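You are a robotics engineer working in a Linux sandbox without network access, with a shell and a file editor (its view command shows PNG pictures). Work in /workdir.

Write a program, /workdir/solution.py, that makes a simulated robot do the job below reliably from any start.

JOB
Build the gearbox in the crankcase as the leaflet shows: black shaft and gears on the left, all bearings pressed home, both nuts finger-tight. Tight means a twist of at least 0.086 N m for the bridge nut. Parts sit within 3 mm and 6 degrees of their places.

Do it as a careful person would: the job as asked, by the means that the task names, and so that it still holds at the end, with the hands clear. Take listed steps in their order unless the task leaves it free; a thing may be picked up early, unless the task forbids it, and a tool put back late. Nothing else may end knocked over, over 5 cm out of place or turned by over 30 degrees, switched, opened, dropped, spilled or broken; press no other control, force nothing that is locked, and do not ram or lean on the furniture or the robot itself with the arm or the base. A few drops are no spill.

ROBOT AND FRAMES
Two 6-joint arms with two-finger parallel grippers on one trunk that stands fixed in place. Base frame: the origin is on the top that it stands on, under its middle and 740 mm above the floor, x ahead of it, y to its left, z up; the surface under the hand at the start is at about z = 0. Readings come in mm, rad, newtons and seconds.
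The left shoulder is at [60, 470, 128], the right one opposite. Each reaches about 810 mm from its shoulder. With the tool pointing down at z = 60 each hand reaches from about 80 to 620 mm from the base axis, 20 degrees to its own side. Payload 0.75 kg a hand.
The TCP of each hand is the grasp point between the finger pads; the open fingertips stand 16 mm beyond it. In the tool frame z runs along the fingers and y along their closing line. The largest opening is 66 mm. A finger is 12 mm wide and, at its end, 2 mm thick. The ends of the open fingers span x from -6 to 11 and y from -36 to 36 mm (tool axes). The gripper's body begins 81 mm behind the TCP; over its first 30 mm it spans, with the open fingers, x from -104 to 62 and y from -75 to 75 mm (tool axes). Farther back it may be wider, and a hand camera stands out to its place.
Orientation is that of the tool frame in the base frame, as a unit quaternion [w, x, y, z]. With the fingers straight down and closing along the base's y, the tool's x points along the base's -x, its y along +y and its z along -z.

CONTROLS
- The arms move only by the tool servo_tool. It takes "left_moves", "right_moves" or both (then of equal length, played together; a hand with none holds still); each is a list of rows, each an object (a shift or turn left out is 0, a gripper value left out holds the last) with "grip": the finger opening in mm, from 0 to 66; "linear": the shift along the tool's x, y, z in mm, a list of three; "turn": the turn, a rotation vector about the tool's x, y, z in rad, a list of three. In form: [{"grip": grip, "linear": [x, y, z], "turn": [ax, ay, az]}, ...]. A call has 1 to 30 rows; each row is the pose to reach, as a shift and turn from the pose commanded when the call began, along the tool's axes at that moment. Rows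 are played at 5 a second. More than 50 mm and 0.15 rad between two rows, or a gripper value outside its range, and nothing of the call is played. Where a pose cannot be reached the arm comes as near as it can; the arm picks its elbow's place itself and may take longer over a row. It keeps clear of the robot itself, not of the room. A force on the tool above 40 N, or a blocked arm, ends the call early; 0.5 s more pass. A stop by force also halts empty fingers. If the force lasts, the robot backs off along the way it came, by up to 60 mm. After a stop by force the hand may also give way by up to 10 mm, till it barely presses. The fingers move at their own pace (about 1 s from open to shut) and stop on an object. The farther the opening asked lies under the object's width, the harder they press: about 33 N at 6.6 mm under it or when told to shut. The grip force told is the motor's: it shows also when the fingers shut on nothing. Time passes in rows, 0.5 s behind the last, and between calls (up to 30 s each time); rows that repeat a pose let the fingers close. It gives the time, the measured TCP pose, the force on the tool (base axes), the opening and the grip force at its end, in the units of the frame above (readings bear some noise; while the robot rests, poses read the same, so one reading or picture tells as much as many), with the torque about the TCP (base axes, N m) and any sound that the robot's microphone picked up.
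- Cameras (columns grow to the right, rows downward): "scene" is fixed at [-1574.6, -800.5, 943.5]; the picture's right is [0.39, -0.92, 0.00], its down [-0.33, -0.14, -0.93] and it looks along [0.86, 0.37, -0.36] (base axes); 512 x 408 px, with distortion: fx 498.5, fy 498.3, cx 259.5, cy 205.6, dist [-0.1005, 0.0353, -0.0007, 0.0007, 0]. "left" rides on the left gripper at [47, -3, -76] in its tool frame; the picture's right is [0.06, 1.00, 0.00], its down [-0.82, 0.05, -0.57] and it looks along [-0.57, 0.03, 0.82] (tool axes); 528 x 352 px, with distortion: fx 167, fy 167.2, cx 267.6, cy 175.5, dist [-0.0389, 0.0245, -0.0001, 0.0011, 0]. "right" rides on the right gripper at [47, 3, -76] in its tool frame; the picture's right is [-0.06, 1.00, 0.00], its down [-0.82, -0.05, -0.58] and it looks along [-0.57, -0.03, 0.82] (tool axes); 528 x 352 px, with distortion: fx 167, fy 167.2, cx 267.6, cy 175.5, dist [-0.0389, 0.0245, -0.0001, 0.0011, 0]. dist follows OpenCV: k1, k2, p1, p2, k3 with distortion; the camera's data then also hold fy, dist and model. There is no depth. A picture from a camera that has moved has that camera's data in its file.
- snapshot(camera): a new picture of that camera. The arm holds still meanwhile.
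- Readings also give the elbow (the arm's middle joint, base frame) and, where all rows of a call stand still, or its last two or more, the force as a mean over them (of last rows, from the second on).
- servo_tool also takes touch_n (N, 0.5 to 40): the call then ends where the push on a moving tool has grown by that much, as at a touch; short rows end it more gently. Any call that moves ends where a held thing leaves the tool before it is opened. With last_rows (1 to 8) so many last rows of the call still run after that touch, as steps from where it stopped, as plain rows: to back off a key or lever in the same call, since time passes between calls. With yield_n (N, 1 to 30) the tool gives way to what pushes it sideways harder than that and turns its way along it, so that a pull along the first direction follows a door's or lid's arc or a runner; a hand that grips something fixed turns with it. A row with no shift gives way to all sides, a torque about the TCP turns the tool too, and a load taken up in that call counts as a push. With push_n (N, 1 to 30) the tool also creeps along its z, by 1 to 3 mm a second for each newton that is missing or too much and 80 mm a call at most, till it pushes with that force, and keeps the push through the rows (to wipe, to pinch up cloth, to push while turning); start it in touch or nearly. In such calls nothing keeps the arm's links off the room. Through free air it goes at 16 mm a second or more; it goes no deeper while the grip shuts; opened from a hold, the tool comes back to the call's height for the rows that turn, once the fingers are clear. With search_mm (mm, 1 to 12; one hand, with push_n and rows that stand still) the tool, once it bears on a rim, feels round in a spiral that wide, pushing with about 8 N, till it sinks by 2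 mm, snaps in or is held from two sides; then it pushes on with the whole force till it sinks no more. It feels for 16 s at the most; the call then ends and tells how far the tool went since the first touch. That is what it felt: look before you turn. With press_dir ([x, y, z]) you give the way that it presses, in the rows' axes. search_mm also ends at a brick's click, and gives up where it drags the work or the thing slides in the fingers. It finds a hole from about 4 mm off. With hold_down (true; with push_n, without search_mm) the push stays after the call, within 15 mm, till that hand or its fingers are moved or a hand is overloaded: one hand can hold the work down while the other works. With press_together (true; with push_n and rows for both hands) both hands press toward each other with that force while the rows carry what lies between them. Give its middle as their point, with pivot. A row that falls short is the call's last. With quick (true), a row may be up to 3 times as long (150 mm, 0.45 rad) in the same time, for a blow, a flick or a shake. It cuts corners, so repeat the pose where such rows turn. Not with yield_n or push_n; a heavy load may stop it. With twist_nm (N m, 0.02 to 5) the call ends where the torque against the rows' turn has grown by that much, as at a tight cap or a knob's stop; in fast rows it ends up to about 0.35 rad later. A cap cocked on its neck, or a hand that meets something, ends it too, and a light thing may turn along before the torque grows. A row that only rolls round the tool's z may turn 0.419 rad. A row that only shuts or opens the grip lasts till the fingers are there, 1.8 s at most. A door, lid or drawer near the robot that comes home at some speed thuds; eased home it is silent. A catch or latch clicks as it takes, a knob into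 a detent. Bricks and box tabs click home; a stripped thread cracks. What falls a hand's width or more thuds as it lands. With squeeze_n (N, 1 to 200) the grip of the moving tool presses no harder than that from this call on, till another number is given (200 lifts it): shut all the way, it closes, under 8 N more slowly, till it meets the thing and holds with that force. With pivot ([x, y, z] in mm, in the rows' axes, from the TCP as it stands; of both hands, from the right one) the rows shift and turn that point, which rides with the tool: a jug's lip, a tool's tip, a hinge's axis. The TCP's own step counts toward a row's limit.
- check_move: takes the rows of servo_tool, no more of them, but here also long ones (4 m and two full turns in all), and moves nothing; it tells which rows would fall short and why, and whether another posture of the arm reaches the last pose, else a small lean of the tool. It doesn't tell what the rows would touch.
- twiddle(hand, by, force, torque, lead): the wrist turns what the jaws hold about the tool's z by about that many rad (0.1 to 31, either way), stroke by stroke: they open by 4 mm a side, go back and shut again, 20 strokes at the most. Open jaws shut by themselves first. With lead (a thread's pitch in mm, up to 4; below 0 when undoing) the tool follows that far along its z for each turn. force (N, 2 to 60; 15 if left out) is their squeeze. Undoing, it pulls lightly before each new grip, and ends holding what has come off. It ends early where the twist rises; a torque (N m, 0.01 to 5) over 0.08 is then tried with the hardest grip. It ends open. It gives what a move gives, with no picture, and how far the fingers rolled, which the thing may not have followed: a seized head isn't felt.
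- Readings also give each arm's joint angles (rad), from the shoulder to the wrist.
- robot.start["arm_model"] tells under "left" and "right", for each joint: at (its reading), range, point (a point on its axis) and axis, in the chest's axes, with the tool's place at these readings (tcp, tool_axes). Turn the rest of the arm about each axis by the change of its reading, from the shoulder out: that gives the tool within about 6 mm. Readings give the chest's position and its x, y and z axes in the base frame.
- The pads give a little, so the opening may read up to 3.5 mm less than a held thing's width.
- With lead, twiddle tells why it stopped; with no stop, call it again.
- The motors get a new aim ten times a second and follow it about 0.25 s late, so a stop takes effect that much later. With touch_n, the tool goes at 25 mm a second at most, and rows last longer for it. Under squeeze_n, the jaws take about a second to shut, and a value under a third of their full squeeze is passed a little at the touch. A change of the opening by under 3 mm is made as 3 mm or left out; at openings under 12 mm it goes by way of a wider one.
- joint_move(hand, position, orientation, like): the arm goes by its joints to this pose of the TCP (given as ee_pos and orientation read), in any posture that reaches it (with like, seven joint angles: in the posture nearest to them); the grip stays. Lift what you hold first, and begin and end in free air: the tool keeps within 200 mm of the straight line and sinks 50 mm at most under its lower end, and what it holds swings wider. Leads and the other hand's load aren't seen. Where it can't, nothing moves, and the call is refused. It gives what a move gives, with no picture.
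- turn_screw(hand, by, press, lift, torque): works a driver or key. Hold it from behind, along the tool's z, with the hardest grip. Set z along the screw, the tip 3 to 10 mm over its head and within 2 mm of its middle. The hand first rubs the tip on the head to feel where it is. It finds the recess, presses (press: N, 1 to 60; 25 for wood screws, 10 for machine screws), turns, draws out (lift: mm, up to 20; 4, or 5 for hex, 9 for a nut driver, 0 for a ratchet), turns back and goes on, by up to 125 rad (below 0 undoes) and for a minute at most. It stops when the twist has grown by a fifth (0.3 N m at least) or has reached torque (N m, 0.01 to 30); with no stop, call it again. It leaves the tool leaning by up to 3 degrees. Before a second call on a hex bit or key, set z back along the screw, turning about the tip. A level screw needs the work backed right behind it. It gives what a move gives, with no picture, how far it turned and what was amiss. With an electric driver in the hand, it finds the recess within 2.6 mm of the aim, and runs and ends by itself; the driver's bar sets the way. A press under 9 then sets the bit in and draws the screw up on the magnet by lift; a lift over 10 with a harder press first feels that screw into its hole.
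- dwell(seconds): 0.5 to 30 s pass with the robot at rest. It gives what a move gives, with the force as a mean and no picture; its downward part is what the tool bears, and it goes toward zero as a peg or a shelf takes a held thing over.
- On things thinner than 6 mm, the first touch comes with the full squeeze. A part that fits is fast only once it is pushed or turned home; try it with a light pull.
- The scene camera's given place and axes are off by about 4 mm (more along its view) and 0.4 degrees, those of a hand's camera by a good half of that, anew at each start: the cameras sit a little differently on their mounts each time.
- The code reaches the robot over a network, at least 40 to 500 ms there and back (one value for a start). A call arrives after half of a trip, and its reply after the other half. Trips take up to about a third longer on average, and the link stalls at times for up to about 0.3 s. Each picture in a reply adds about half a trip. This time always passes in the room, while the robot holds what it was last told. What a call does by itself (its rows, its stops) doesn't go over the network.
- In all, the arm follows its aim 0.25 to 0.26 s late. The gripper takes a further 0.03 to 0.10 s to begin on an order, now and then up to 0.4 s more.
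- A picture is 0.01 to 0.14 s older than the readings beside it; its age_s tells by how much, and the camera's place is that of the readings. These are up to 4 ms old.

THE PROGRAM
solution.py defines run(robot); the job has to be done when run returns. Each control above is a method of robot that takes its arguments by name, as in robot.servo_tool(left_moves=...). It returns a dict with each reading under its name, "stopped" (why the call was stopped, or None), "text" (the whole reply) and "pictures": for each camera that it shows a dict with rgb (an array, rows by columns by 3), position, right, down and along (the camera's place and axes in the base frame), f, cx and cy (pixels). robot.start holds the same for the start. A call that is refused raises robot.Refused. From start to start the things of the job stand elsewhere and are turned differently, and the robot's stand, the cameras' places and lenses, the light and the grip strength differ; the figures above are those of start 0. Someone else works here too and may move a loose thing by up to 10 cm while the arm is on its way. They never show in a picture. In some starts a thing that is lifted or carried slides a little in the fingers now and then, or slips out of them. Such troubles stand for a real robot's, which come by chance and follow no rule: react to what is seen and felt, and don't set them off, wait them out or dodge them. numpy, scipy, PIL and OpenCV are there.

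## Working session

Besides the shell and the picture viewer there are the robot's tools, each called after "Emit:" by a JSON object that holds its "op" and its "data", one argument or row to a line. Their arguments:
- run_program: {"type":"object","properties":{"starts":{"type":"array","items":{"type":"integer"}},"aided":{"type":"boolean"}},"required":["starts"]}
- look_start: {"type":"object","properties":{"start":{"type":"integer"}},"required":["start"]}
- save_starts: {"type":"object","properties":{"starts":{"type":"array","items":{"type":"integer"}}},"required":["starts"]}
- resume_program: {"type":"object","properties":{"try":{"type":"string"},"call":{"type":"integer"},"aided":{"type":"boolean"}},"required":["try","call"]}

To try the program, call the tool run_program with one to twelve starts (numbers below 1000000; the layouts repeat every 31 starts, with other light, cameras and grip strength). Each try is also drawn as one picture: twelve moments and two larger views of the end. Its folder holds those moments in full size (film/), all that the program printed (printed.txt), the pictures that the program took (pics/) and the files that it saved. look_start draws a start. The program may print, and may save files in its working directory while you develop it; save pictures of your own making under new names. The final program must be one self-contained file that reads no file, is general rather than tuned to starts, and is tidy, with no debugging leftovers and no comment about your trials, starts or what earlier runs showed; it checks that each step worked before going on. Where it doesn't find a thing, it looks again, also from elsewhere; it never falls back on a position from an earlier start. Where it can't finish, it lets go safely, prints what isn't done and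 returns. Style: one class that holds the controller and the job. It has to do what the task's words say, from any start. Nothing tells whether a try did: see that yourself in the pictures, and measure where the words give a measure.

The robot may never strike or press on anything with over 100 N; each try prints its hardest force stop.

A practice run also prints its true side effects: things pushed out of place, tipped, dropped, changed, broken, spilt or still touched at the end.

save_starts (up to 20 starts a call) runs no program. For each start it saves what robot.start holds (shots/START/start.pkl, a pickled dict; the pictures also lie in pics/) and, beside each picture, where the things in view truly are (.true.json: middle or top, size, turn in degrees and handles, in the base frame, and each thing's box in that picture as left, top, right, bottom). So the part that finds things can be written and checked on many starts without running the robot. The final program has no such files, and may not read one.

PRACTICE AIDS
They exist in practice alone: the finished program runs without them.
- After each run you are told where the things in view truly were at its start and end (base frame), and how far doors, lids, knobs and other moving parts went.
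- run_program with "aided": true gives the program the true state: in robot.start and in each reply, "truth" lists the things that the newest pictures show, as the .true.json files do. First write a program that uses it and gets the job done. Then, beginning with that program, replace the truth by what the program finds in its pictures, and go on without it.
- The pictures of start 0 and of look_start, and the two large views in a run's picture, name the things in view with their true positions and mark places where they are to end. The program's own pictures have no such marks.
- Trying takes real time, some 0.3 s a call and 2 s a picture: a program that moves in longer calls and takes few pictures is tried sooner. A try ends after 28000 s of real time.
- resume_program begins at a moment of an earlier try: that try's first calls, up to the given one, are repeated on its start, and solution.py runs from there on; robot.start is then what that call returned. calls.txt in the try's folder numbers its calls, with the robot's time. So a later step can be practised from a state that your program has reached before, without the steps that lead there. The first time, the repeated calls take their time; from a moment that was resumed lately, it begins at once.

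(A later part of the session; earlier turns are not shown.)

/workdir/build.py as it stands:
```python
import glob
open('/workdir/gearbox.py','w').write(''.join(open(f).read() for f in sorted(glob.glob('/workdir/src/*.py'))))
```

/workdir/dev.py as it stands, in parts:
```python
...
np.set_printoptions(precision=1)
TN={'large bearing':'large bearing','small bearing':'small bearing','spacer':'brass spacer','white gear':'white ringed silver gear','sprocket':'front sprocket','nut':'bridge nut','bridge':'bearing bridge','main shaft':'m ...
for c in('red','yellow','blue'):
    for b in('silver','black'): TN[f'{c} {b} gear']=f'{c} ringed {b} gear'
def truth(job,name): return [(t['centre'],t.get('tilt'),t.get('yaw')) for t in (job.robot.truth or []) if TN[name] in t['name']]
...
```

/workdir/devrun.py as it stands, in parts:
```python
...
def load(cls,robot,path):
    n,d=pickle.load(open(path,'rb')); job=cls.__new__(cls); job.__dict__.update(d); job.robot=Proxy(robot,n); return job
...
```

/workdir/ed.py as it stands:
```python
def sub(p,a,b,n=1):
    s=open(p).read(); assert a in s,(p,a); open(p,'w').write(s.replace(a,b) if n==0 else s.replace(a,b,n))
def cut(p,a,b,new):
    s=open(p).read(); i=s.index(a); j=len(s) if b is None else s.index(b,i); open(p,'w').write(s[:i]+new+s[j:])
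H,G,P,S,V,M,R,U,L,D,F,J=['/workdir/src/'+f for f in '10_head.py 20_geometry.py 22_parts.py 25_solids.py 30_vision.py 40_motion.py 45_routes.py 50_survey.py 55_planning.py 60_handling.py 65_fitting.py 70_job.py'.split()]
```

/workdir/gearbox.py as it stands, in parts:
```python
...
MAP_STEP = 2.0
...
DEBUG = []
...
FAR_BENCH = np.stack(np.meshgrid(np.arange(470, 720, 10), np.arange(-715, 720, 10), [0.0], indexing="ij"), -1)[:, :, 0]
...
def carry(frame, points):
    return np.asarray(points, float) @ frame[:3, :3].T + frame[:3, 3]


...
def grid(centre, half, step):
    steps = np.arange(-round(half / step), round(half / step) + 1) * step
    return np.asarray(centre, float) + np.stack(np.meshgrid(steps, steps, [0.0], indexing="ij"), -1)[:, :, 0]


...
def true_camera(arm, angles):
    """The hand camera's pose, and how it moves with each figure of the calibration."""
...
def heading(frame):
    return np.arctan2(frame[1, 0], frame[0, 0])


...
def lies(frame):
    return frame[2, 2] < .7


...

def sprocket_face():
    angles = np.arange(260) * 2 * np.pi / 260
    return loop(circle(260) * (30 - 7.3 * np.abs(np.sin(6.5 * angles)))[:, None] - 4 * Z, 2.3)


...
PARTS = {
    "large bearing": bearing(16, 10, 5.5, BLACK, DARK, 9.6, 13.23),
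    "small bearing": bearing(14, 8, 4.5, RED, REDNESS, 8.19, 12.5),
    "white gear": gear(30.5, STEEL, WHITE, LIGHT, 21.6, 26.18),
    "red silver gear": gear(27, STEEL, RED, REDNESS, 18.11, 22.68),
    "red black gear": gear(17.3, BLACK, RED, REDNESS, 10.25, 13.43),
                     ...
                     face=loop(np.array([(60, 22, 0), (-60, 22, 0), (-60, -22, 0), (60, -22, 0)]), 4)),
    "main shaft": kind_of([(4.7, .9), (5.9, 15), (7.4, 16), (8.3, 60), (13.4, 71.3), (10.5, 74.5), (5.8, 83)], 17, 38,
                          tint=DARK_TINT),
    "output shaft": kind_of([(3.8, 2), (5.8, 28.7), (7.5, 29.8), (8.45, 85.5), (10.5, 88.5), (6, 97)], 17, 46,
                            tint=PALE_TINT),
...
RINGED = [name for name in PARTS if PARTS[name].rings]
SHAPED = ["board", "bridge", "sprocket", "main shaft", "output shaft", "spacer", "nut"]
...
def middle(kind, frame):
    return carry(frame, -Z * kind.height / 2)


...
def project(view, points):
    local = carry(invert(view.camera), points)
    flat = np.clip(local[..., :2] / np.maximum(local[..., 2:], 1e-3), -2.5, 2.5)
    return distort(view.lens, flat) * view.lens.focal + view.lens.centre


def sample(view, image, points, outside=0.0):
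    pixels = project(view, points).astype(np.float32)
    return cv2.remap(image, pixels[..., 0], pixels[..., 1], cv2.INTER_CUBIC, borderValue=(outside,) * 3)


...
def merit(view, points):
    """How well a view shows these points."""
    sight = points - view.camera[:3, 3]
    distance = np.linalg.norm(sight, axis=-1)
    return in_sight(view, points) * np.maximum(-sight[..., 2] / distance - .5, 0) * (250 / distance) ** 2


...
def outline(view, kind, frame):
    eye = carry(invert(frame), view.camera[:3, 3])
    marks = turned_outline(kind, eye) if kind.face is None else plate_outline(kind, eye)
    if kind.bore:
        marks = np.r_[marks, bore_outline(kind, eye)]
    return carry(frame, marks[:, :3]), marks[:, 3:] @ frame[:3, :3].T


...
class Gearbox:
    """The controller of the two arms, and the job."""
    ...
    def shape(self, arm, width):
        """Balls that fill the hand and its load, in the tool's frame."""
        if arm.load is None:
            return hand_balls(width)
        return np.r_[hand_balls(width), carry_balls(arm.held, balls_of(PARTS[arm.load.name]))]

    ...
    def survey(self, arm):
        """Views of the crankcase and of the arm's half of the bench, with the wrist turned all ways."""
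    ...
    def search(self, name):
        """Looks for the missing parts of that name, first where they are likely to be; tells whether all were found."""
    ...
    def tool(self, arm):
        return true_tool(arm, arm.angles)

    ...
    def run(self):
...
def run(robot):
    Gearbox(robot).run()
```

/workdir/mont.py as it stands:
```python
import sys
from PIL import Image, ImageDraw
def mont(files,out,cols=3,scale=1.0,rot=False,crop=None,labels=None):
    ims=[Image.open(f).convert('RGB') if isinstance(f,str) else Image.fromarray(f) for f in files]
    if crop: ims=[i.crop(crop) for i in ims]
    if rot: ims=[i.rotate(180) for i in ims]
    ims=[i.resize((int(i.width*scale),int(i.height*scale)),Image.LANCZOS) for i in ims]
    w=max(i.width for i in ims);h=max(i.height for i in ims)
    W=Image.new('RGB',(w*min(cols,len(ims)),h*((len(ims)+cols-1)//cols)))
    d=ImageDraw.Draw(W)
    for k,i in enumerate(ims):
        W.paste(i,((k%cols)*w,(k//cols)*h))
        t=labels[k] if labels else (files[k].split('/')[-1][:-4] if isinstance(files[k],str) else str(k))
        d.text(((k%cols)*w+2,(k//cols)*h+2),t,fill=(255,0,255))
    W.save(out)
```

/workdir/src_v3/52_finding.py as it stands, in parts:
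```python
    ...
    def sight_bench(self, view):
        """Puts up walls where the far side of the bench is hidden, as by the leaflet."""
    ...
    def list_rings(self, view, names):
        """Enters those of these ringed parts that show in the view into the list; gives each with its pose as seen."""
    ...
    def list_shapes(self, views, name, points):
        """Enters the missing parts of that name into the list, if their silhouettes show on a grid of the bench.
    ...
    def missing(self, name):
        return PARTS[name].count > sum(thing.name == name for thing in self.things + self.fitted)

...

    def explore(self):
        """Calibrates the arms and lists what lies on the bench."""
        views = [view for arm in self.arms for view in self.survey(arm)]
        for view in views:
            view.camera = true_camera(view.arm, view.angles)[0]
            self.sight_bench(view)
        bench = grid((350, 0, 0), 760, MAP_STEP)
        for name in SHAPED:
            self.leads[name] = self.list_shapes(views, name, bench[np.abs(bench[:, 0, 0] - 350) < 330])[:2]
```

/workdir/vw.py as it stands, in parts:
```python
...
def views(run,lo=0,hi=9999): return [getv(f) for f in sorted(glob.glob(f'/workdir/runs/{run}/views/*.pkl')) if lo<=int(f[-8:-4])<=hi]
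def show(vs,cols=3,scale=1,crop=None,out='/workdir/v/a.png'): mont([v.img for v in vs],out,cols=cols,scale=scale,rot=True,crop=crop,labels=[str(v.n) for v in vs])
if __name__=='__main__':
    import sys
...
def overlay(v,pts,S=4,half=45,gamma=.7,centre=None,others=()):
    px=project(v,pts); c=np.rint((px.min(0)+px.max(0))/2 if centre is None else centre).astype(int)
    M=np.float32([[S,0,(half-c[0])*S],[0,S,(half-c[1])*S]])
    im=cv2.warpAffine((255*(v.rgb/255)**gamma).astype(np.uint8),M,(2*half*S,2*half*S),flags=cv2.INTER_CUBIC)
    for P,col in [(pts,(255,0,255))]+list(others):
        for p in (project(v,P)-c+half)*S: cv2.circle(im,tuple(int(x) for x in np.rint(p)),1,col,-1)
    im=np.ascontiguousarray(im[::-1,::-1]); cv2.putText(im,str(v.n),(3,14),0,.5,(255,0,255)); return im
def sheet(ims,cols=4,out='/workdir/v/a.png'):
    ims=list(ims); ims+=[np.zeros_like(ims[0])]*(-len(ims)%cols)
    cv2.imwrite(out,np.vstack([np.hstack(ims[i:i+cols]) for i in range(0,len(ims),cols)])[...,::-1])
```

```bash
cd /workdir; cat > off.py <<'E'
"""offline replay of survey views -> list of things, compared with the truth.  off.py [starts...]"""
import sys,time,os
os.environ.setdefault('OMP_NUM_THREADS','1'); os.environ.setdefault('OPENBLAS_NUM_THREADS','1')
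from vw import *
cv2.setNumThreads(1)
TN={'large bearing':'large bearing','small bearing':'small bearing','spacer':'brass spacer','white gear':'white ringed silver gear','sprocket':'front sprocket','nut':'bridge nut','bridge':'bearing bridge','main shaft':'main shaft','output shaft':'output shaft','board':'shaft board'}
for c in('red','yellow','blue'):
    for b in('silver','black'): TN[f'{c} {b} gear']=f'{c} ringed {b} gear'
RUN={s:'045_start%d'%s for s in(2,3,10,14,5,0,4,7)}; RUN.update({s:'047_start%d'%s for s in(1,6,8,9,11,12,13,15,16,17,18,19)})
HI={2:84,3:86,10:82,14:86,5:84,0:86,4:82,7:84}
def replay(run,hi=9999,state=None):
    n,d=pickle.load(open(state or sorted(glob.glob(f'/workdir/runs/{run}/state_*.pkl'))[0],'rb')); vs=views(run,0,min(n,hi))
    job=Gearbox.__new__(Gearbox); job.arms=d['arms']; job.case=d['case']; job.things=[]; job.fitted=[]; job.walls=[]; job.leads={}; job.doubts=[]
    job.far_bench=np.zeros(FAR_BENCH.shape[:2]); arms={a.side:a for a in job.arms}
    for a in job.arms: a.load=None; a.sense=np.sign(a.axes[5]@a.tool[:3,2])
    for v in vs: v.arm=arms[v.side]; v.camera=true_camera(v.arm,v.angles)[0]
    return job,vs
def truths(vs):
    T=[]
    for v in vs:
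        for t in v.truth or []:
            if not any(u['name']==t['name'] and np.linalg.norm(np.subtract(u['centre'],t['centre']))<8 for u in T): T.append(t)
    return T
def fdesc(name,f): return '%-14s %s tilt %3.0f yaw %4.0f'%(name,middle(PARTS[name],f).round(0),np.degrees(np.arccos(min(1,f[2,2]))),np.degrees(np.arctan2(f[1,2],f[0,2]) if lies(f) else heading(f)))
def align(job,T):
    P=[(middle(PARTS[t.name],t.frame)[:2]@(1,1j),complex(*u['centre'][:2])) for t in job.things for u in T if PARTS[t.name].rings and u['name']==TN[t.name]]
    P=np.array([p for p in P if abs(p[0]-p[1])<25]); a,b=np.polyfit(P[:,1],P[:,0],1)
    for u in T: z=complex(*u['centre'][:2])*a+b; u['at']=np.array([z.real,z.imag,u['centre'][2]])
def err(name,f,T): return min([np.linalg.norm(middle(PARTS[name],f)-u['at']) for u in T if u['name']==TN[name]]+[999])
def stock(job,vs):
    for v in vs: job.list_rings(v,RINGED)
    job.take_stock(vs)
def one(s):
    job,vs=replay(RUN[s],HI.get(s,9999)); t0=time.process_time(); DEBUG.clear(); stock(job,vs); T=truths(vs); align(job,T)
    out=['== start %d cpu %.0f case %s missing %s'%(s,time.process_time()-t0,job.case[:2,3].round(),[(k,[u['at'].round().tolist() for u in T if u['name']==TN[k]]) for k in PARTS if job.missing(k)])]
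    out+=['   OFF %.1f '%err(t.name,t.frame,T)+fdesc(t.name,t.frame) for t in job.things if err(t.name,t.frame,T)>3]
    pickle.dump((job,T,list(DEBUG)),open(f'/workdir/v/stock{s}.pkl','wb')); return '\n'.join(out)
if __name__=='__main__':
    from multiprocessing import Pool
    with Pool(2) as p:
        for o in p.imap(one,[int(a) for a in sys.argv[1:]] or range(20)): print(o,flush=True)
E
python3 - <<'E'
from ed import *
N='/workdir/src/52_finding.py'
cut(N,"    def explore(self):",None,'''    def take_stock(self, views):
        """Lists the parts without rings that show in these views of the whole bench."""
        for view in views:
            view.camera = true_camera(view.arm, view.angles)[0]
            self.sight_bench(view)
        bench = grid((350, 0, 0), 760, MAP_STEP)
        for name in SHAPED:
            self.leads[name] = self.list_shapes(views, name, bench[np.abs(bench[:, 0, 0] - 350) < 330])[:2]

    def explore(self):
        """Calibrates the arms and lists what lies on the bench."""
        self.take_stock([view for arm in self.arms for view in self.survey(arm)])
''')
sub('/workdir/ed.py',"H,G,P","N='/workdir/src/52_finding.py'\nH,G,P")
E
python3 build.py; python3 - <<'E'
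import cProfile,pstats,off
cProfile.run('print(off.one(4))','v/prof'); pstats.Stats('v/prof').sort_stats('cumtime').print_stats(22)
E
```

```text
== start 4 cpu 73 case [275. 152.] missing [('output shaft', [[432.0, 245.0, 56.0]])]
   OFF 33.6 board          [426. 312.   8.] tilt   0 yaw   95
   OFF 10.4 main shaft     [343. 294.   7.] tilt  91 yaw -171
Tue Dec 29 13:05:24 2026    v/prof

         9850689 function calls (9798545 primitive calls) in 75.239 seconds

   Ordered by: cumulative time
   List reduced from 468 to 22 due to restriction <22>

   ncalls  tottime  percall  cumtime  percall filename:lineno(function)
        1    0.000    0.000   75.239   75.239 {built-in method builtins.exec}
        1    0.001    0.001   75.239   75.239 <string>:1(<module>)
        1    0.000    0.000   75.238   75.238 /workdir/off.py:33(one)
        1    0.000    0.000   73.595   73.595 /workdir/off.py:30(stock)
        1    0.014    0.014   51.245   51.245 /workdir/gearbox.py:1303(take_stock)
        7    0.001    0.000   50.949    7.278 /workdir/gearbox.py:1249(list_shapes)
       18    0.001    0.000   40.520    2.251 /workdir/gearbox.py:1227(guesses)
       11    0.081    0.007   39.075    3.552 /workdir/gearbox.py:606(shapes_in)
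       34    6.769    0.199   31.547    0.928 /workdir/gearbox.py:585(fuse)
     2320    0.016    0.000   25.140    0.011 /workdir/gearbox.py:498(correlate)
     2320   25.112    0.011   25.112    0.011 {filter2D}
       36    0.018    0.001   22.350    0.621 /workdir/gearbox.py:1214(list_rings)
       36    0.138    0.004   21.772    0.605 /workdir/gearbox.py:552(rings_in)
      850    0.159    0.000   18.470    0.022 {built-in method builtins.sum}
      324    0.573    0.002   15.916    0.049 /workdir/gearbox.py:535(likeness)
    92674   13.270    0.000   13.270    0.000 {method 'reduce' of 'numpy.ufunc' objects}
     1296    0.011    0.000   10.614    0.008 /workdir/gearbox.py:538(<genexpr>)
      343    0.011    0.000   10.403    0.030 /workdir/gearbox.py:770(measure)
       46    0.001    0.000    9.970    0.217 /workdir/gearbox.py:1240(agreement)
      616    0.288    0.000    9.748    0.016 /workdir/gearbox.py:739(fit_outline)
    10480    4.093    0.000    8.957    0.001 /workdir/gearbox.py:459(project)
     1769    0.009    0.000    7.331    0.004 {method 'max' of 'numpy.ndarray' objects}
```

```bash
cd /workdir; timeout 1500 python3 off.py > v/off.txt 2>&1 &
sleep 575; cat /workdir/v/off.txt
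```

```text
== start 0 cpu 52 case [277.  52.] missing [('main shaft', [[474.0, 325.0, 11.0]])]
   OFF 134.9 nut            [ 228. -353.    5.] tilt   0 yaw    0
== start 1 cpu 42 case [276. -52.] missing []
== start 2 cpu 41 case [272. 145.] missing []
== start 3 cpu 41 case [280. 149.] missing [('yellow silver gear', [[110.0, 11.0, 6.0]])]
   OFF 12.2 board          [410. 320.   8.] tilt   0 yaw   86
   OFF 3.3 sprocket       [ 339. -111.    6.] tilt   0 yaw    5
== start 4 cpu 58 case [275. 152.] missing [('output shaft', [[432.0, 245.0, 56.0]])]
   OFF 33.6 board          [426. 312.   8.] tilt   0 yaw   95
   OFF 10.4 main shaft     [343. 294.   7.] tilt  91 yaw -171
== start 5 cpu 37 case [277.   1.] missing [('blue silver gear', [[44.0, -176.0, 6.0]])]
== start 6 cpu 38 case [271. -51.] missing []
== start 7 cpu 48 case [283. 147.] missing [('spacer', [[486.0, 499.0, 4.0], [442.0, 248.0, 4.0]])]
   OFF 999.0 board          [424. 349.   8.] tilt   0 yaw   71
   OFF 3.8 sprocket       [ 548. -183.    6.] tilt   0 yaw    9
   OFF 94.4 nut            [ 313. -250.    5.] tilt   0 yaw   -0
== start 8 cpu 41 case [272.  52.] missing []
   OFF 71.9 small bearing  [286. 422.   4.] tilt   0 yaw    0
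   OFF 999.0 board          [440. 232.   8.] tilt   0 yaw   70
   OFF 83.9 nut            [ 399. -276.    5.] tilt   0 yaw    0
== start 9 cpu 40 case [277.   3.] missing [('yellow black gear', [[46.0, 224.0, 6.0]])]
== start 10 cpu 41 case [276.  54.] missing []
   OFF 102.0 small bearing  [377. 420.   4.] tilt   0 yaw   -0
   OFF 999.0 board          [410. 265.   8.] tilt   0 yaw   89
   OFF 3.3 spacer         [196. 507.   4.] tilt   0 yaw    0
   OFF 999.0 nut            [ 343. -203.    5.] tilt   0 yaw   -0
   OFF 999.0 nut            [ 284. -365.    5.] tilt   0 yaw    0
== start 11 cpu 35 case [274. -46.] missing [('blue silver gear', [[61.0, -336.0, 6.0]])]
   OFF 133.0 small bearing  [364. 330.   4.] tilt   0 yaw   -0
   OFF 999.0 board          [393. 140.   8.] tilt   0 yaw   90
   OFF 3.1 sprocket       [ 304. -506.    6.] tilt   0 yaw    3
   OFF 39.7 nut            [ 360. -435.    5.] tilt   0 yaw    0
== start 12 cpu 42 case [274.  99.] missing []
   OFF 999.0 board          [381. 281.   8.] tilt   0 yaw   86
   OFF 89.0 nut            [ 368. -276.    5.] tilt   0 yaw    0
== start 13 cpu 35 case [274. 151.] missing [('yellow black gear', [[116.0, 596.0, 6.0]])]
   OFF 999.0 board          [400. 324.   8.] tilt   0 yaw   83
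== start 14 cpu 44 case [ 278. -150.] missing []
== start 15 cpu 51 case [226.  97.] missing [('blue silver gear', [[17.0, -192.0, 6.0]]), ('main shaft', [[408.0, 405.0, 11.0]])]
   OFF 999.0 board          [376. 269.   8.] tilt   0 yaw   95
== start 16 cpu 43 case [277. -49.] missing [('white gear', [[26.0, -288.0, 6.0]])]
   OFF 999.0 board          [449.  61.   8.] tilt   0 yaw  123
   OFF 167.7 nut            [ 306. -511.    5.] tilt   0 yaw   -0
== start 17 cpu 42 case [272. -53.] missing [('yellow black gear', [[90.0, 304.0, 6.0]]), ('blue silver gear', [[50.0, -311.0, 6.0]])]
   OFF 999.0 board          [403. 163.   8.] tilt   0 yaw   90
== start 18 cpu 42 case [281.  51.] missing [('spacer', [[325.0, 194.0, 4.0], [46.0, 231.0, 4.0]])]
== start 19 cpu 52 case [278. -52.] missing [('yellow black gear', [[102.0, 231.0, 6.0]]), ('main shaft', [[560.0, 158.0, 42.0]])]
```

```bash
cd /workdir; cat > t_c.py <<'E'
from off import *
for s,name in ((0,'main shaft'),(15,'main shaft'),(4,'main shaft'),(19,'main shaft'),(7,'spacer'),(18,'spacer'),(4,'output shaft')):
    job,T,D=pickle.load(open(f'v/stock{s}.pkl','rb')); print('==',s,[(u['at'].round(),u.get('tilt'),u.get('yaw')) for u in T if u['name']==TN[name]])
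    for n,sc,sh,f in sorted([d for d in D if d[0]==name],key=lambda d:-d[1]/2-d[2])[:4]: print('  ',fdesc(n,f),'score %.2f share %.2f err %.1f'%(sc,sh,err(n,f,T)))
ims=[]
for s,name,k in ((0,'main shaft',0),(15,'main shaft',0),(4,'main shaft',0),(19,'main shaft',0),(7,'spacer',1),(18,'spacer',1)):
    job,T,D=pickle.load(open(f'v/stock{s}.pkl','rb')); _,vs=replay(RUN[s],HI.get(s,9999)); p=[u['at'] for u in T if u['name']==TN[name]][k]
    c=[d for d in D if d[0]==name and np.linalg.norm(middle(PARTS[name],d[3])-p)<25]; f=max(c,key=lambda d:d[1]/2+d[2])[3] if c else None
    for v in sorted(vs,key=lambda v:-merit(v,p))[:4]:
        ims.append(overlay(v,p[None] if f is None else outline(v,PARTS[name],f)[0],S=2,half=50,centre=project(v,p)))
sheet(ims,8)
E
python3 t_c.py
```

```text
== 0 [(array([474., 325.,  11.]), 97, -140.0)]
   main shaft     [ 125. -665.    6.] tilt  89 yaw   31 score 0.57 share 0.55 err 999.0
   main shaft     [ 125. -662.    7.] tilt  89 yaw   32 score 0.59 share 0.53 err 999.0
   main shaft     [ 144. -648.   13.] tilt  88 yaw   30 score 0.49 share 0.54 err 999.0
   main shaft     [ 119. -656.   11.] tilt  91 yaw   33 score 0.54 share 0.44 err 999.0
== 15 [(array([408., 405.,  11.]), 97, -155.0)]
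   main shaft     [ 117. -630.    1.] tilt  90 yaw   21 score 0.63 share 0.41 err 999.0
   main shaft     [ 115. -628.   17.] tilt  83 yaw   25 score 0.57 share 0.39 err 999.0
   main shaft     [  91. -638.   10.] tilt  95 yaw   22 score 0.65 share 0.29 err 999.0
   main shaft     [ 110. -630.   11.] tilt  97 yaw -158 score 0.58 share 0.00 err 999.0
== 4 [(array([340., 295.,  17.]), 82, -79.0)]
   main shaft     [343. 294.   7.] tilt  91 yaw -171 score 0.56 share 0.78 err 10.4
   main shaft     [340. 294.  12.] tilt  90 yaw -170 score 0.50 share 0.78 err 4.7
   main shaft     [341. 294.  12.] tilt  97 yaw    9 score 0.48 share 0.65 err 5.1
   main shaft     [ 148. -601.   12.] tilt  98 yaw   18 score 0.49 share 0.47 err 916.5
== 19 [(array([560., 158.,  42.]), 0, -100.0)]
   main shaft     [ 395. -753.   12.] tilt  98 yaw  178 score 0.57 share 0.48 err 926.8
   main shaft     [ 405. -755.   12.] tilt  97 yaw    2 score 0.55 share 0.48 err 926.5
   main shaft     [ 397. -754.   13.] tilt 100 yaw -176 score 0.53 share 0.49 err 927.0
   main shaft     [304. 691.  11.] tilt  97 yaw -105 score 0.58 share 0.00 err 592.3
== 7 [(array([486., 499.,   4.]), 0, 61.0), (array([442., 248.,   4.]), 0, 10.0)]
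   spacer         [487. 497.   4.] tilt   0 yaw    0 score 0.84 share 0.94 err 1.4
   spacer         [443. 249.   4.] tilt   0 yaw   -0 score 0.53 share 0.84 err 1.2
== 18 [(array([325., 194.,   4.]), 0, -110.0), (array([ 46., 231.,   4.]), 0, 88.0)]
   spacer         [326. 193.   4.] tilt   0 yaw    0 score 0.77 share 1.00 err 1.3
   spacer         [ 41. 231.   4.] tilt   0 yaw   -0 score 0.82 share 0.52 err 4.9
   spacer         [397. 758.   4.] tilt   0 yaw    0 score 0.48 share 0.45 err 568.4
== 4 [(array([432., 245.,  56.]), 0, -84.0)]
   output shaft   [ 598. -359.   21.] tilt  81 yaw -112 score 0.49 share 0.53 err 626.7
   output shaft   [372. -16.  19.] tilt  78 yaw  -37 score 0.48 share 0.41 err 270.7
   output shaft   [ 161. -626.   10.] tilt  92 yaw   -3 score 0.49 share 0.33 err 913.4
   output shaft   [ 142. -628.    8.] tilt  92 yaw -174 score 0.49 share 0.29 err 921.0
```

View /workdir/v/a.png

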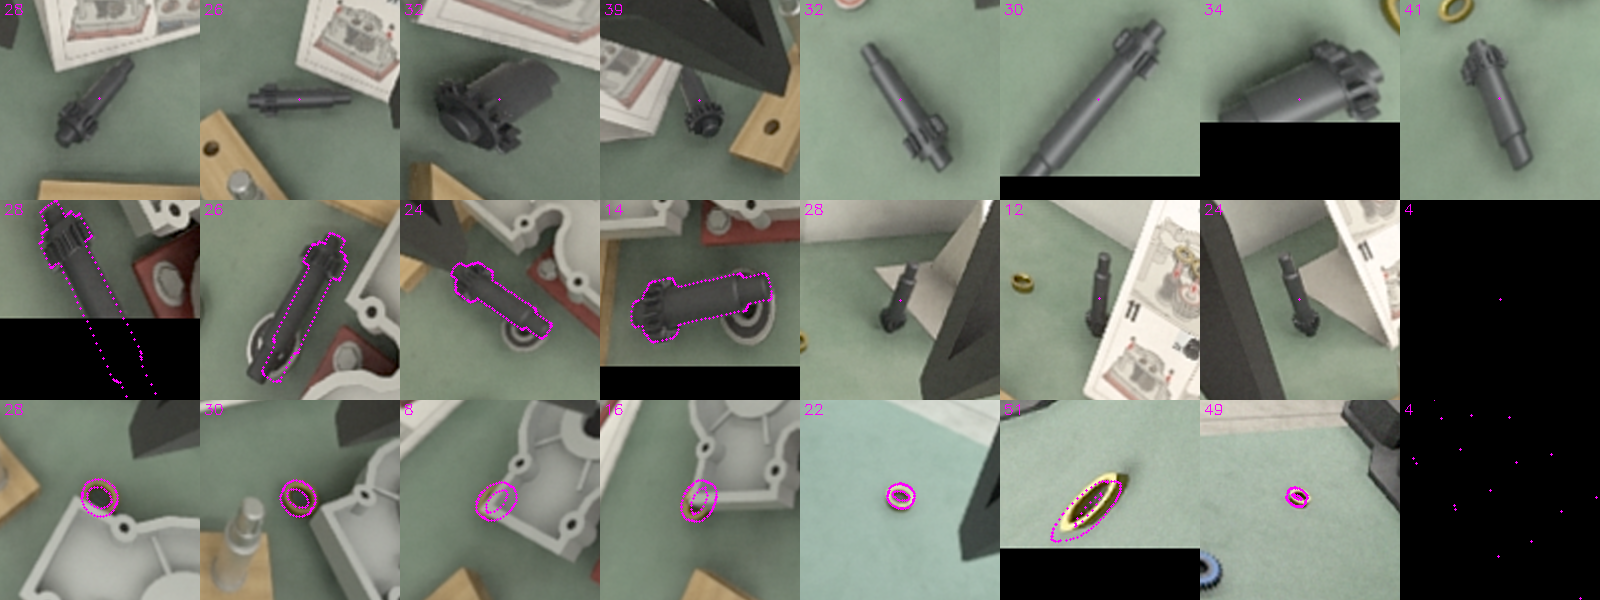

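```bash
cd /workdir; cat > t_case2.py <<'E'
from off import *
job,vs=replay(RUN[6]); case=job.case
def ortho(z,vsel):
    g=grid((40,0,z),150,.5); g=g[::-1,::-1]; P=carry(case,g); acc=[];W=[]
    for v in vsel:
        w=merit(v,P); acc.append(sample(v,v.rgb,P)); W.append(w)
    acc=np.array(acc);W=np.array(W)[...,None]**2; im=((acc*W).sum(0)/(W.sum(0)+1e-9)).clip(0,255).astype(np.uint8); im=np.ascontiguousarray(im)
    for k in range(-100,181,20):
        i=int((190-k)*2); cv2.putText(im,str(k),(0,i+4),0,.35,(255,255,0)); cv2.line(im,(25,i),(32,i),(255,255,0))
    for k in range(-140,141,20):
        j=int((150-k)*2); cv2.putText(im,str(k),(j-10,12),0,.35,(255,255,0)); cv2.line(im,(j,15),(j,22),(255,255,0))
    cv2.putText(im,'z=%g'%z,(500,590),0,.6,(255,0,255)); return im
c=carry(case,(40,0,30)); sel=sorted(vs,key=lambda v:-merit(v,c))[:12]
sheet([ortho(z,sel) for z in (45.4,38.5,20,12)],2)
E
python3 t_case2.py
```

```text
(no output)
```

View /workdir/v/a.png

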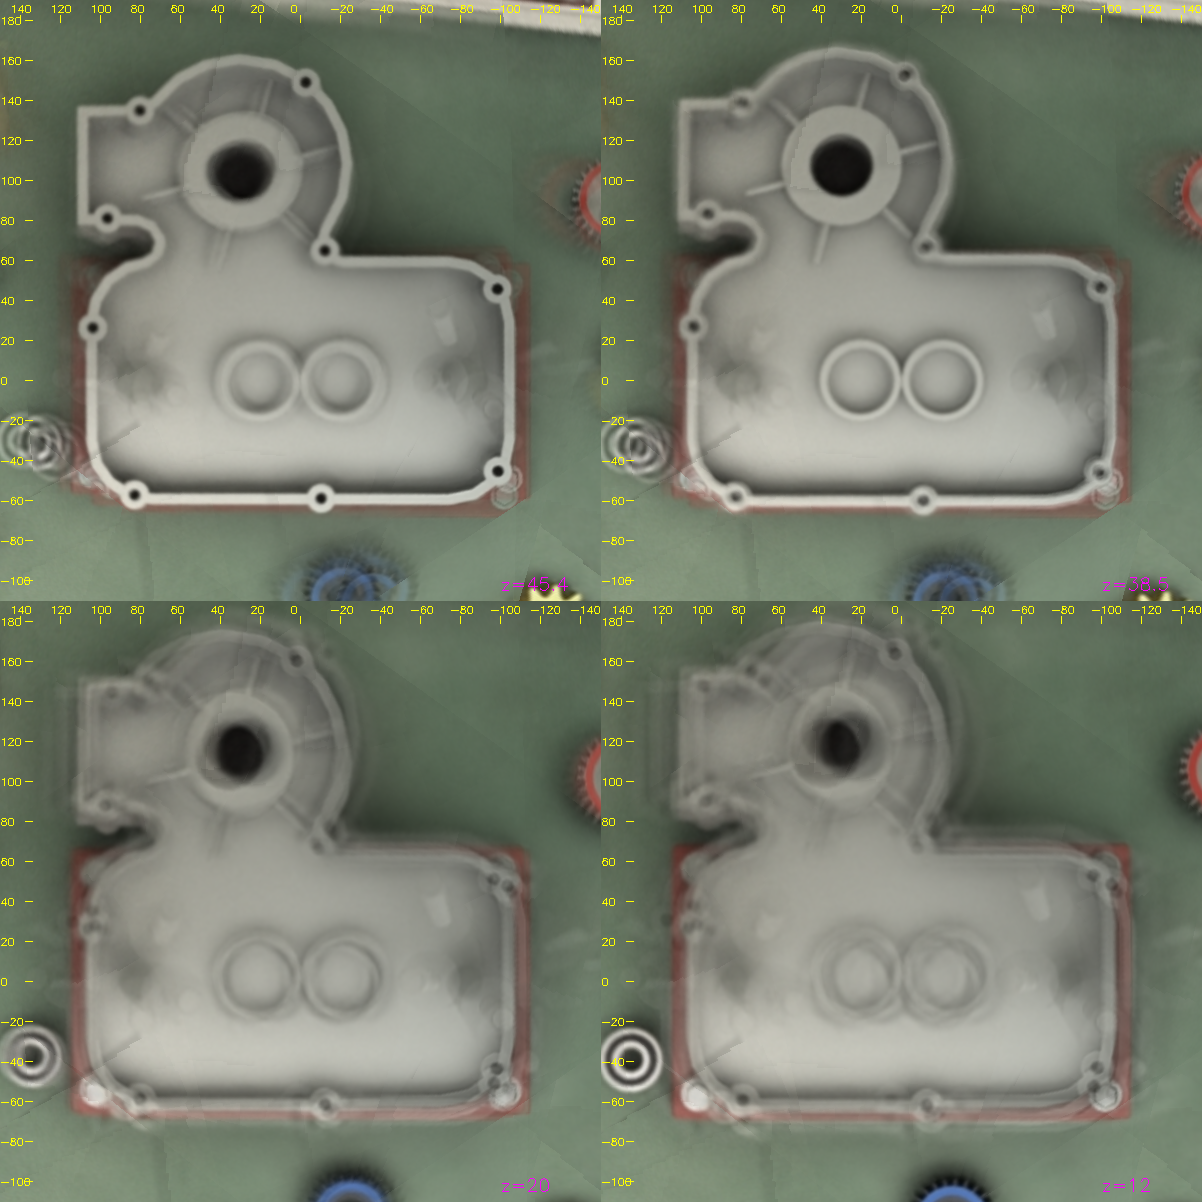

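```bash
cd /workdir; python3 - <<'E'
import glob,re
for f in sorted(glob.glob('runs/*/texts.txt')):
    B=open(f).read().split('### ')[1:]
    for i,b in enumerate(B):
        if 'held thing left' in b:
            side='left' if "'left_moves'" in b.split('\n')[0] else 'right'
            def g(b,k): return [l.split(': ')[1] for l in b.split('\n') if l.strip().startswith(k)][0]
            print(f.split('/')[1],' | '.join('%s t%s %s w%s'%(x.split()[0],g(x,'t:'),g(x,side+'_ee_pos'),g(x,side+'_gripper')) for x in B[max(0,i-2):i+1]), re.search('row \d+',b)[0], re.findall('heard: .*',b))
E
grep -h "  held" runs/045*/log.txt | awk -F'[][]' '{split($2,a," "); if (a[3]>2.5||a[3]<-2.5) print}' | cut -c1-150 | head -20
```

```text
018_start10 156 t303.0 [255.1, 206.4, 22.1] w43.7 | 157 t304.8 [254.2, 206.4, 22.3] w30.8 | 158 t307.1 [255.1, 212.2, 59.7] w0.0 row 6 []
019_start10 74 t179.4 [343.9, 202.4, 23.6] w30.8 | 75 t181.2 [344.4, 203.6, 58.2] w30.8 | 76 t183.8 [341.4, 192.0, 177.4] w0.0 row 6 ['heard: thud']
196 t=394   held [-6.5 -0.5 -5. ] [-0.7 10.4 -0.5] mid [  3.5  23.7 100.1] [([277.0, 173.0, 100.0], 2, 112.0)]
293 t=530   held [ 6.1 -0.   3.7] [-0.2 -7.8 -0. ] mid [ -4.4 -13.5 106.3] [([271.0, 136.0, 107.0], 7, -121.0)]<stdin>:8: SyntaxWarning: invalid escape sequence '\d'
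Traceback (most recent call last):
  File "<stdin>", line 8, in <module>
  File "<stdin>", line 8, in <genexpr>
  File "<stdin>", line 7, in g
IndexError: list index out of range
```

```bash
cd /workdir; python3 - <<'E'
import glob,re
for f in sorted(glob.glob('runs/*/texts.txt')):
    B=open(f).read().split('### ')[1:]
    for i,b in enumerate(B):
        if 'held thing left' in b:
            side='left' if "'left_moves'" in b.split('\n')[0] else 'right'
            def g(b,k): return ([l.split(': ')[1] for l in b.split('\n') if l.strip().startswith(k)]+['?'])[0]
            print(f.split('/')[1],' | '.join('%s t%s %s w%s'%(x.split()[0],g(x,'t:'),g(x,side+'_ee_pos'),g(x,side+'_gripper')) for x in B[max(0,i-3):i+1]), re.search(r'row \d+',b)[0], re.findall('heard: .*',b))
E
grep -c "take " runs/04[345]*/log.txt
```

```text
018_start10 155 t301.5 [255.2, 206.4, 22.1] w43.7 | 156 t303.0 [255.1, 206.4, 22.1] w43.7 | 157 t304.8 [254.2, 206.4, 22.3] w30.8 | 158 t307.1 [255.1, 212.2, 59.7] w0.0 row 6 []
019_start10 73 t177.2 [343.9, 202.9, 22.5] w44.0 | 74 t179.4 [343.9, 202.4, 23.6] w30.8 | 75 t181.2 [344.4, 203.6, 58.2] w30.8 | 76 t183.8 [341.4, 192.0, 177.4] w0.0 row 6 ['heard: thud']
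020_start10 107 t228.5 [344.9, 202.7, 21.8] w30.8 | 108 t230.3 [344.8, 204.6, 55.1] w30.8 | 109 t? ? w? | 110 t233.8 [272.0, 58.9, 83.7] w0.0 row 9 []
044_start10 89 t250.7 [256.2, 207.4, 23.6] w44.0 | 90 t251.9 [256.8, 207.5, 23.1] w44.0 | 91 t253.7 [256.4, 208.2, 22.2] w30.8 | 92 t255.8 [257.7, 208.3, 56.0] w0.0 row 5 []
044_start10 690 t1243.5 [281.7, -39.0, 140.3] w24.1 | 691 t1244.7 [282.1, -40.1, 138.7] w24.1 | 692 t1246.7 [283.3, -40.6, 138.1] w11.2 | 693 t1248.8 [282.7, -41.8, 169.4] w0.0 row 5 []
044_start10 701 t1258.1 [282.3, -40.1, 139.6] w24.1 | 702 t1259.3 [282.3, -40.3, 138.8] w24.1 | 703 t1261.1 [283.1, -40.7, 138.9] w11.1 | 704 t1263.2 [283.1, -41.0, 169.8] w0.0 row 4 []
044_start10 712 t1272.7 [282.0, -41.4, 139.7] w24.7 | 713 t1274.0 [282.1, -41.3, 135.4] w24.7 | 714 t1276.0 [282.8, -41.2, 136.0] w11.1 | 715 t1278.2 [282.5, -41.5, 166.9] w0.0 row 5 []
044_start10 723 t1287.7 [281.6, -40.6, 141.3] w24.8 | 724 t1288.9 [282.2, -40.2, 139.6] w24.8 | 725 t1290.7 [283.0, -41.1, 138.8] w11.1 | 726 t1293.0 [282.5, -42.8, 169.6] w0.0 row 6 []
044_start10 733 t1301.3 [281.6, -40.7, 147.2] w24.5 | 734 t1302.5 [281.2, -41.2, 138.8] w24.5 | 735 t1304.3 [282.5, -41.8, 138.7] w11.1 | 736 t1306.5 [282.0, -43.2, 170.0] w0.0 row 5 []
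044_start10 744 t1316.0 [282.5, -41.3, 140.2] w24.1 | 745 t1317.2 [282.5, -41.2, 139.8] w24.1 | 746 t1319.1 [282.9, -40.8, 139.6] w11.1 | 747 t1321.4 [283.1, -39.4, 169.9] w0.0 row 5 []
044_start10 755 t1330.4 [281.6, -40.1, 140.7] w24.8 | 756 t1331.7 [281.6, -40.1, 139.2] w24.8 | 757 t1333.7 [283.0, -40.9, 139.3] w11.1 | 758 t1335.7 [283.0, -41.5, 170.1] w0.0 row 4 []
044_start2 266 t494.3 [226.3, 310.9, 27.9] w47.0 | 267 t495.3 [225.9, 311.0, 18.7] w47.0 | 268 t496.9 [225.9, 310.5, 18.4] w33.6 | 269 t498.9 [224.3, 310.1, 53.3] w0.0 row 5 []
045_start0 436 t910.8 [102.9, -95.1, 15.3] w61.2 | 437 t912.5 [102.6, -95.1, 15.0] w47.9 | 438 t914.3 [101.2, -94.0, 40.7] w47.9 | 439 t916.4 [97.5, -76.6, 165.6] w0.0 row 4 []
045_start2 315 t555.9 [176.8, 329.7, 17.8] w46.3 | 316 t557.7 [176.4, 329.8, 17.1] w33.4 | 317 t559.5 [176.8, 328.4, 52.1] w26.9 | 318 t560.5 [176.7, 328.7, 53.1] w0.0 row 1 []
runs/043_start14/log.txt:7
runs/043_start2/log.txt:3
runs/043_start3/log.txt:0
runs/043_start5/log.txt:19
runs/044_start10/log.txt:27
runs/044_start2/log.txt:8
runs/044_start3/log.txt:1
runs/045_start0/log.txt:23
runs/045_start10/log.txt:24
runs/045_start14/log.txt:25
runs/045_start2/log.txt:9
runs/045_start3/log.txt:27
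runs/045_start4/log.txt:9
runs/045_start5/log.txt:21
runs/045_start7/log.txt:14
```

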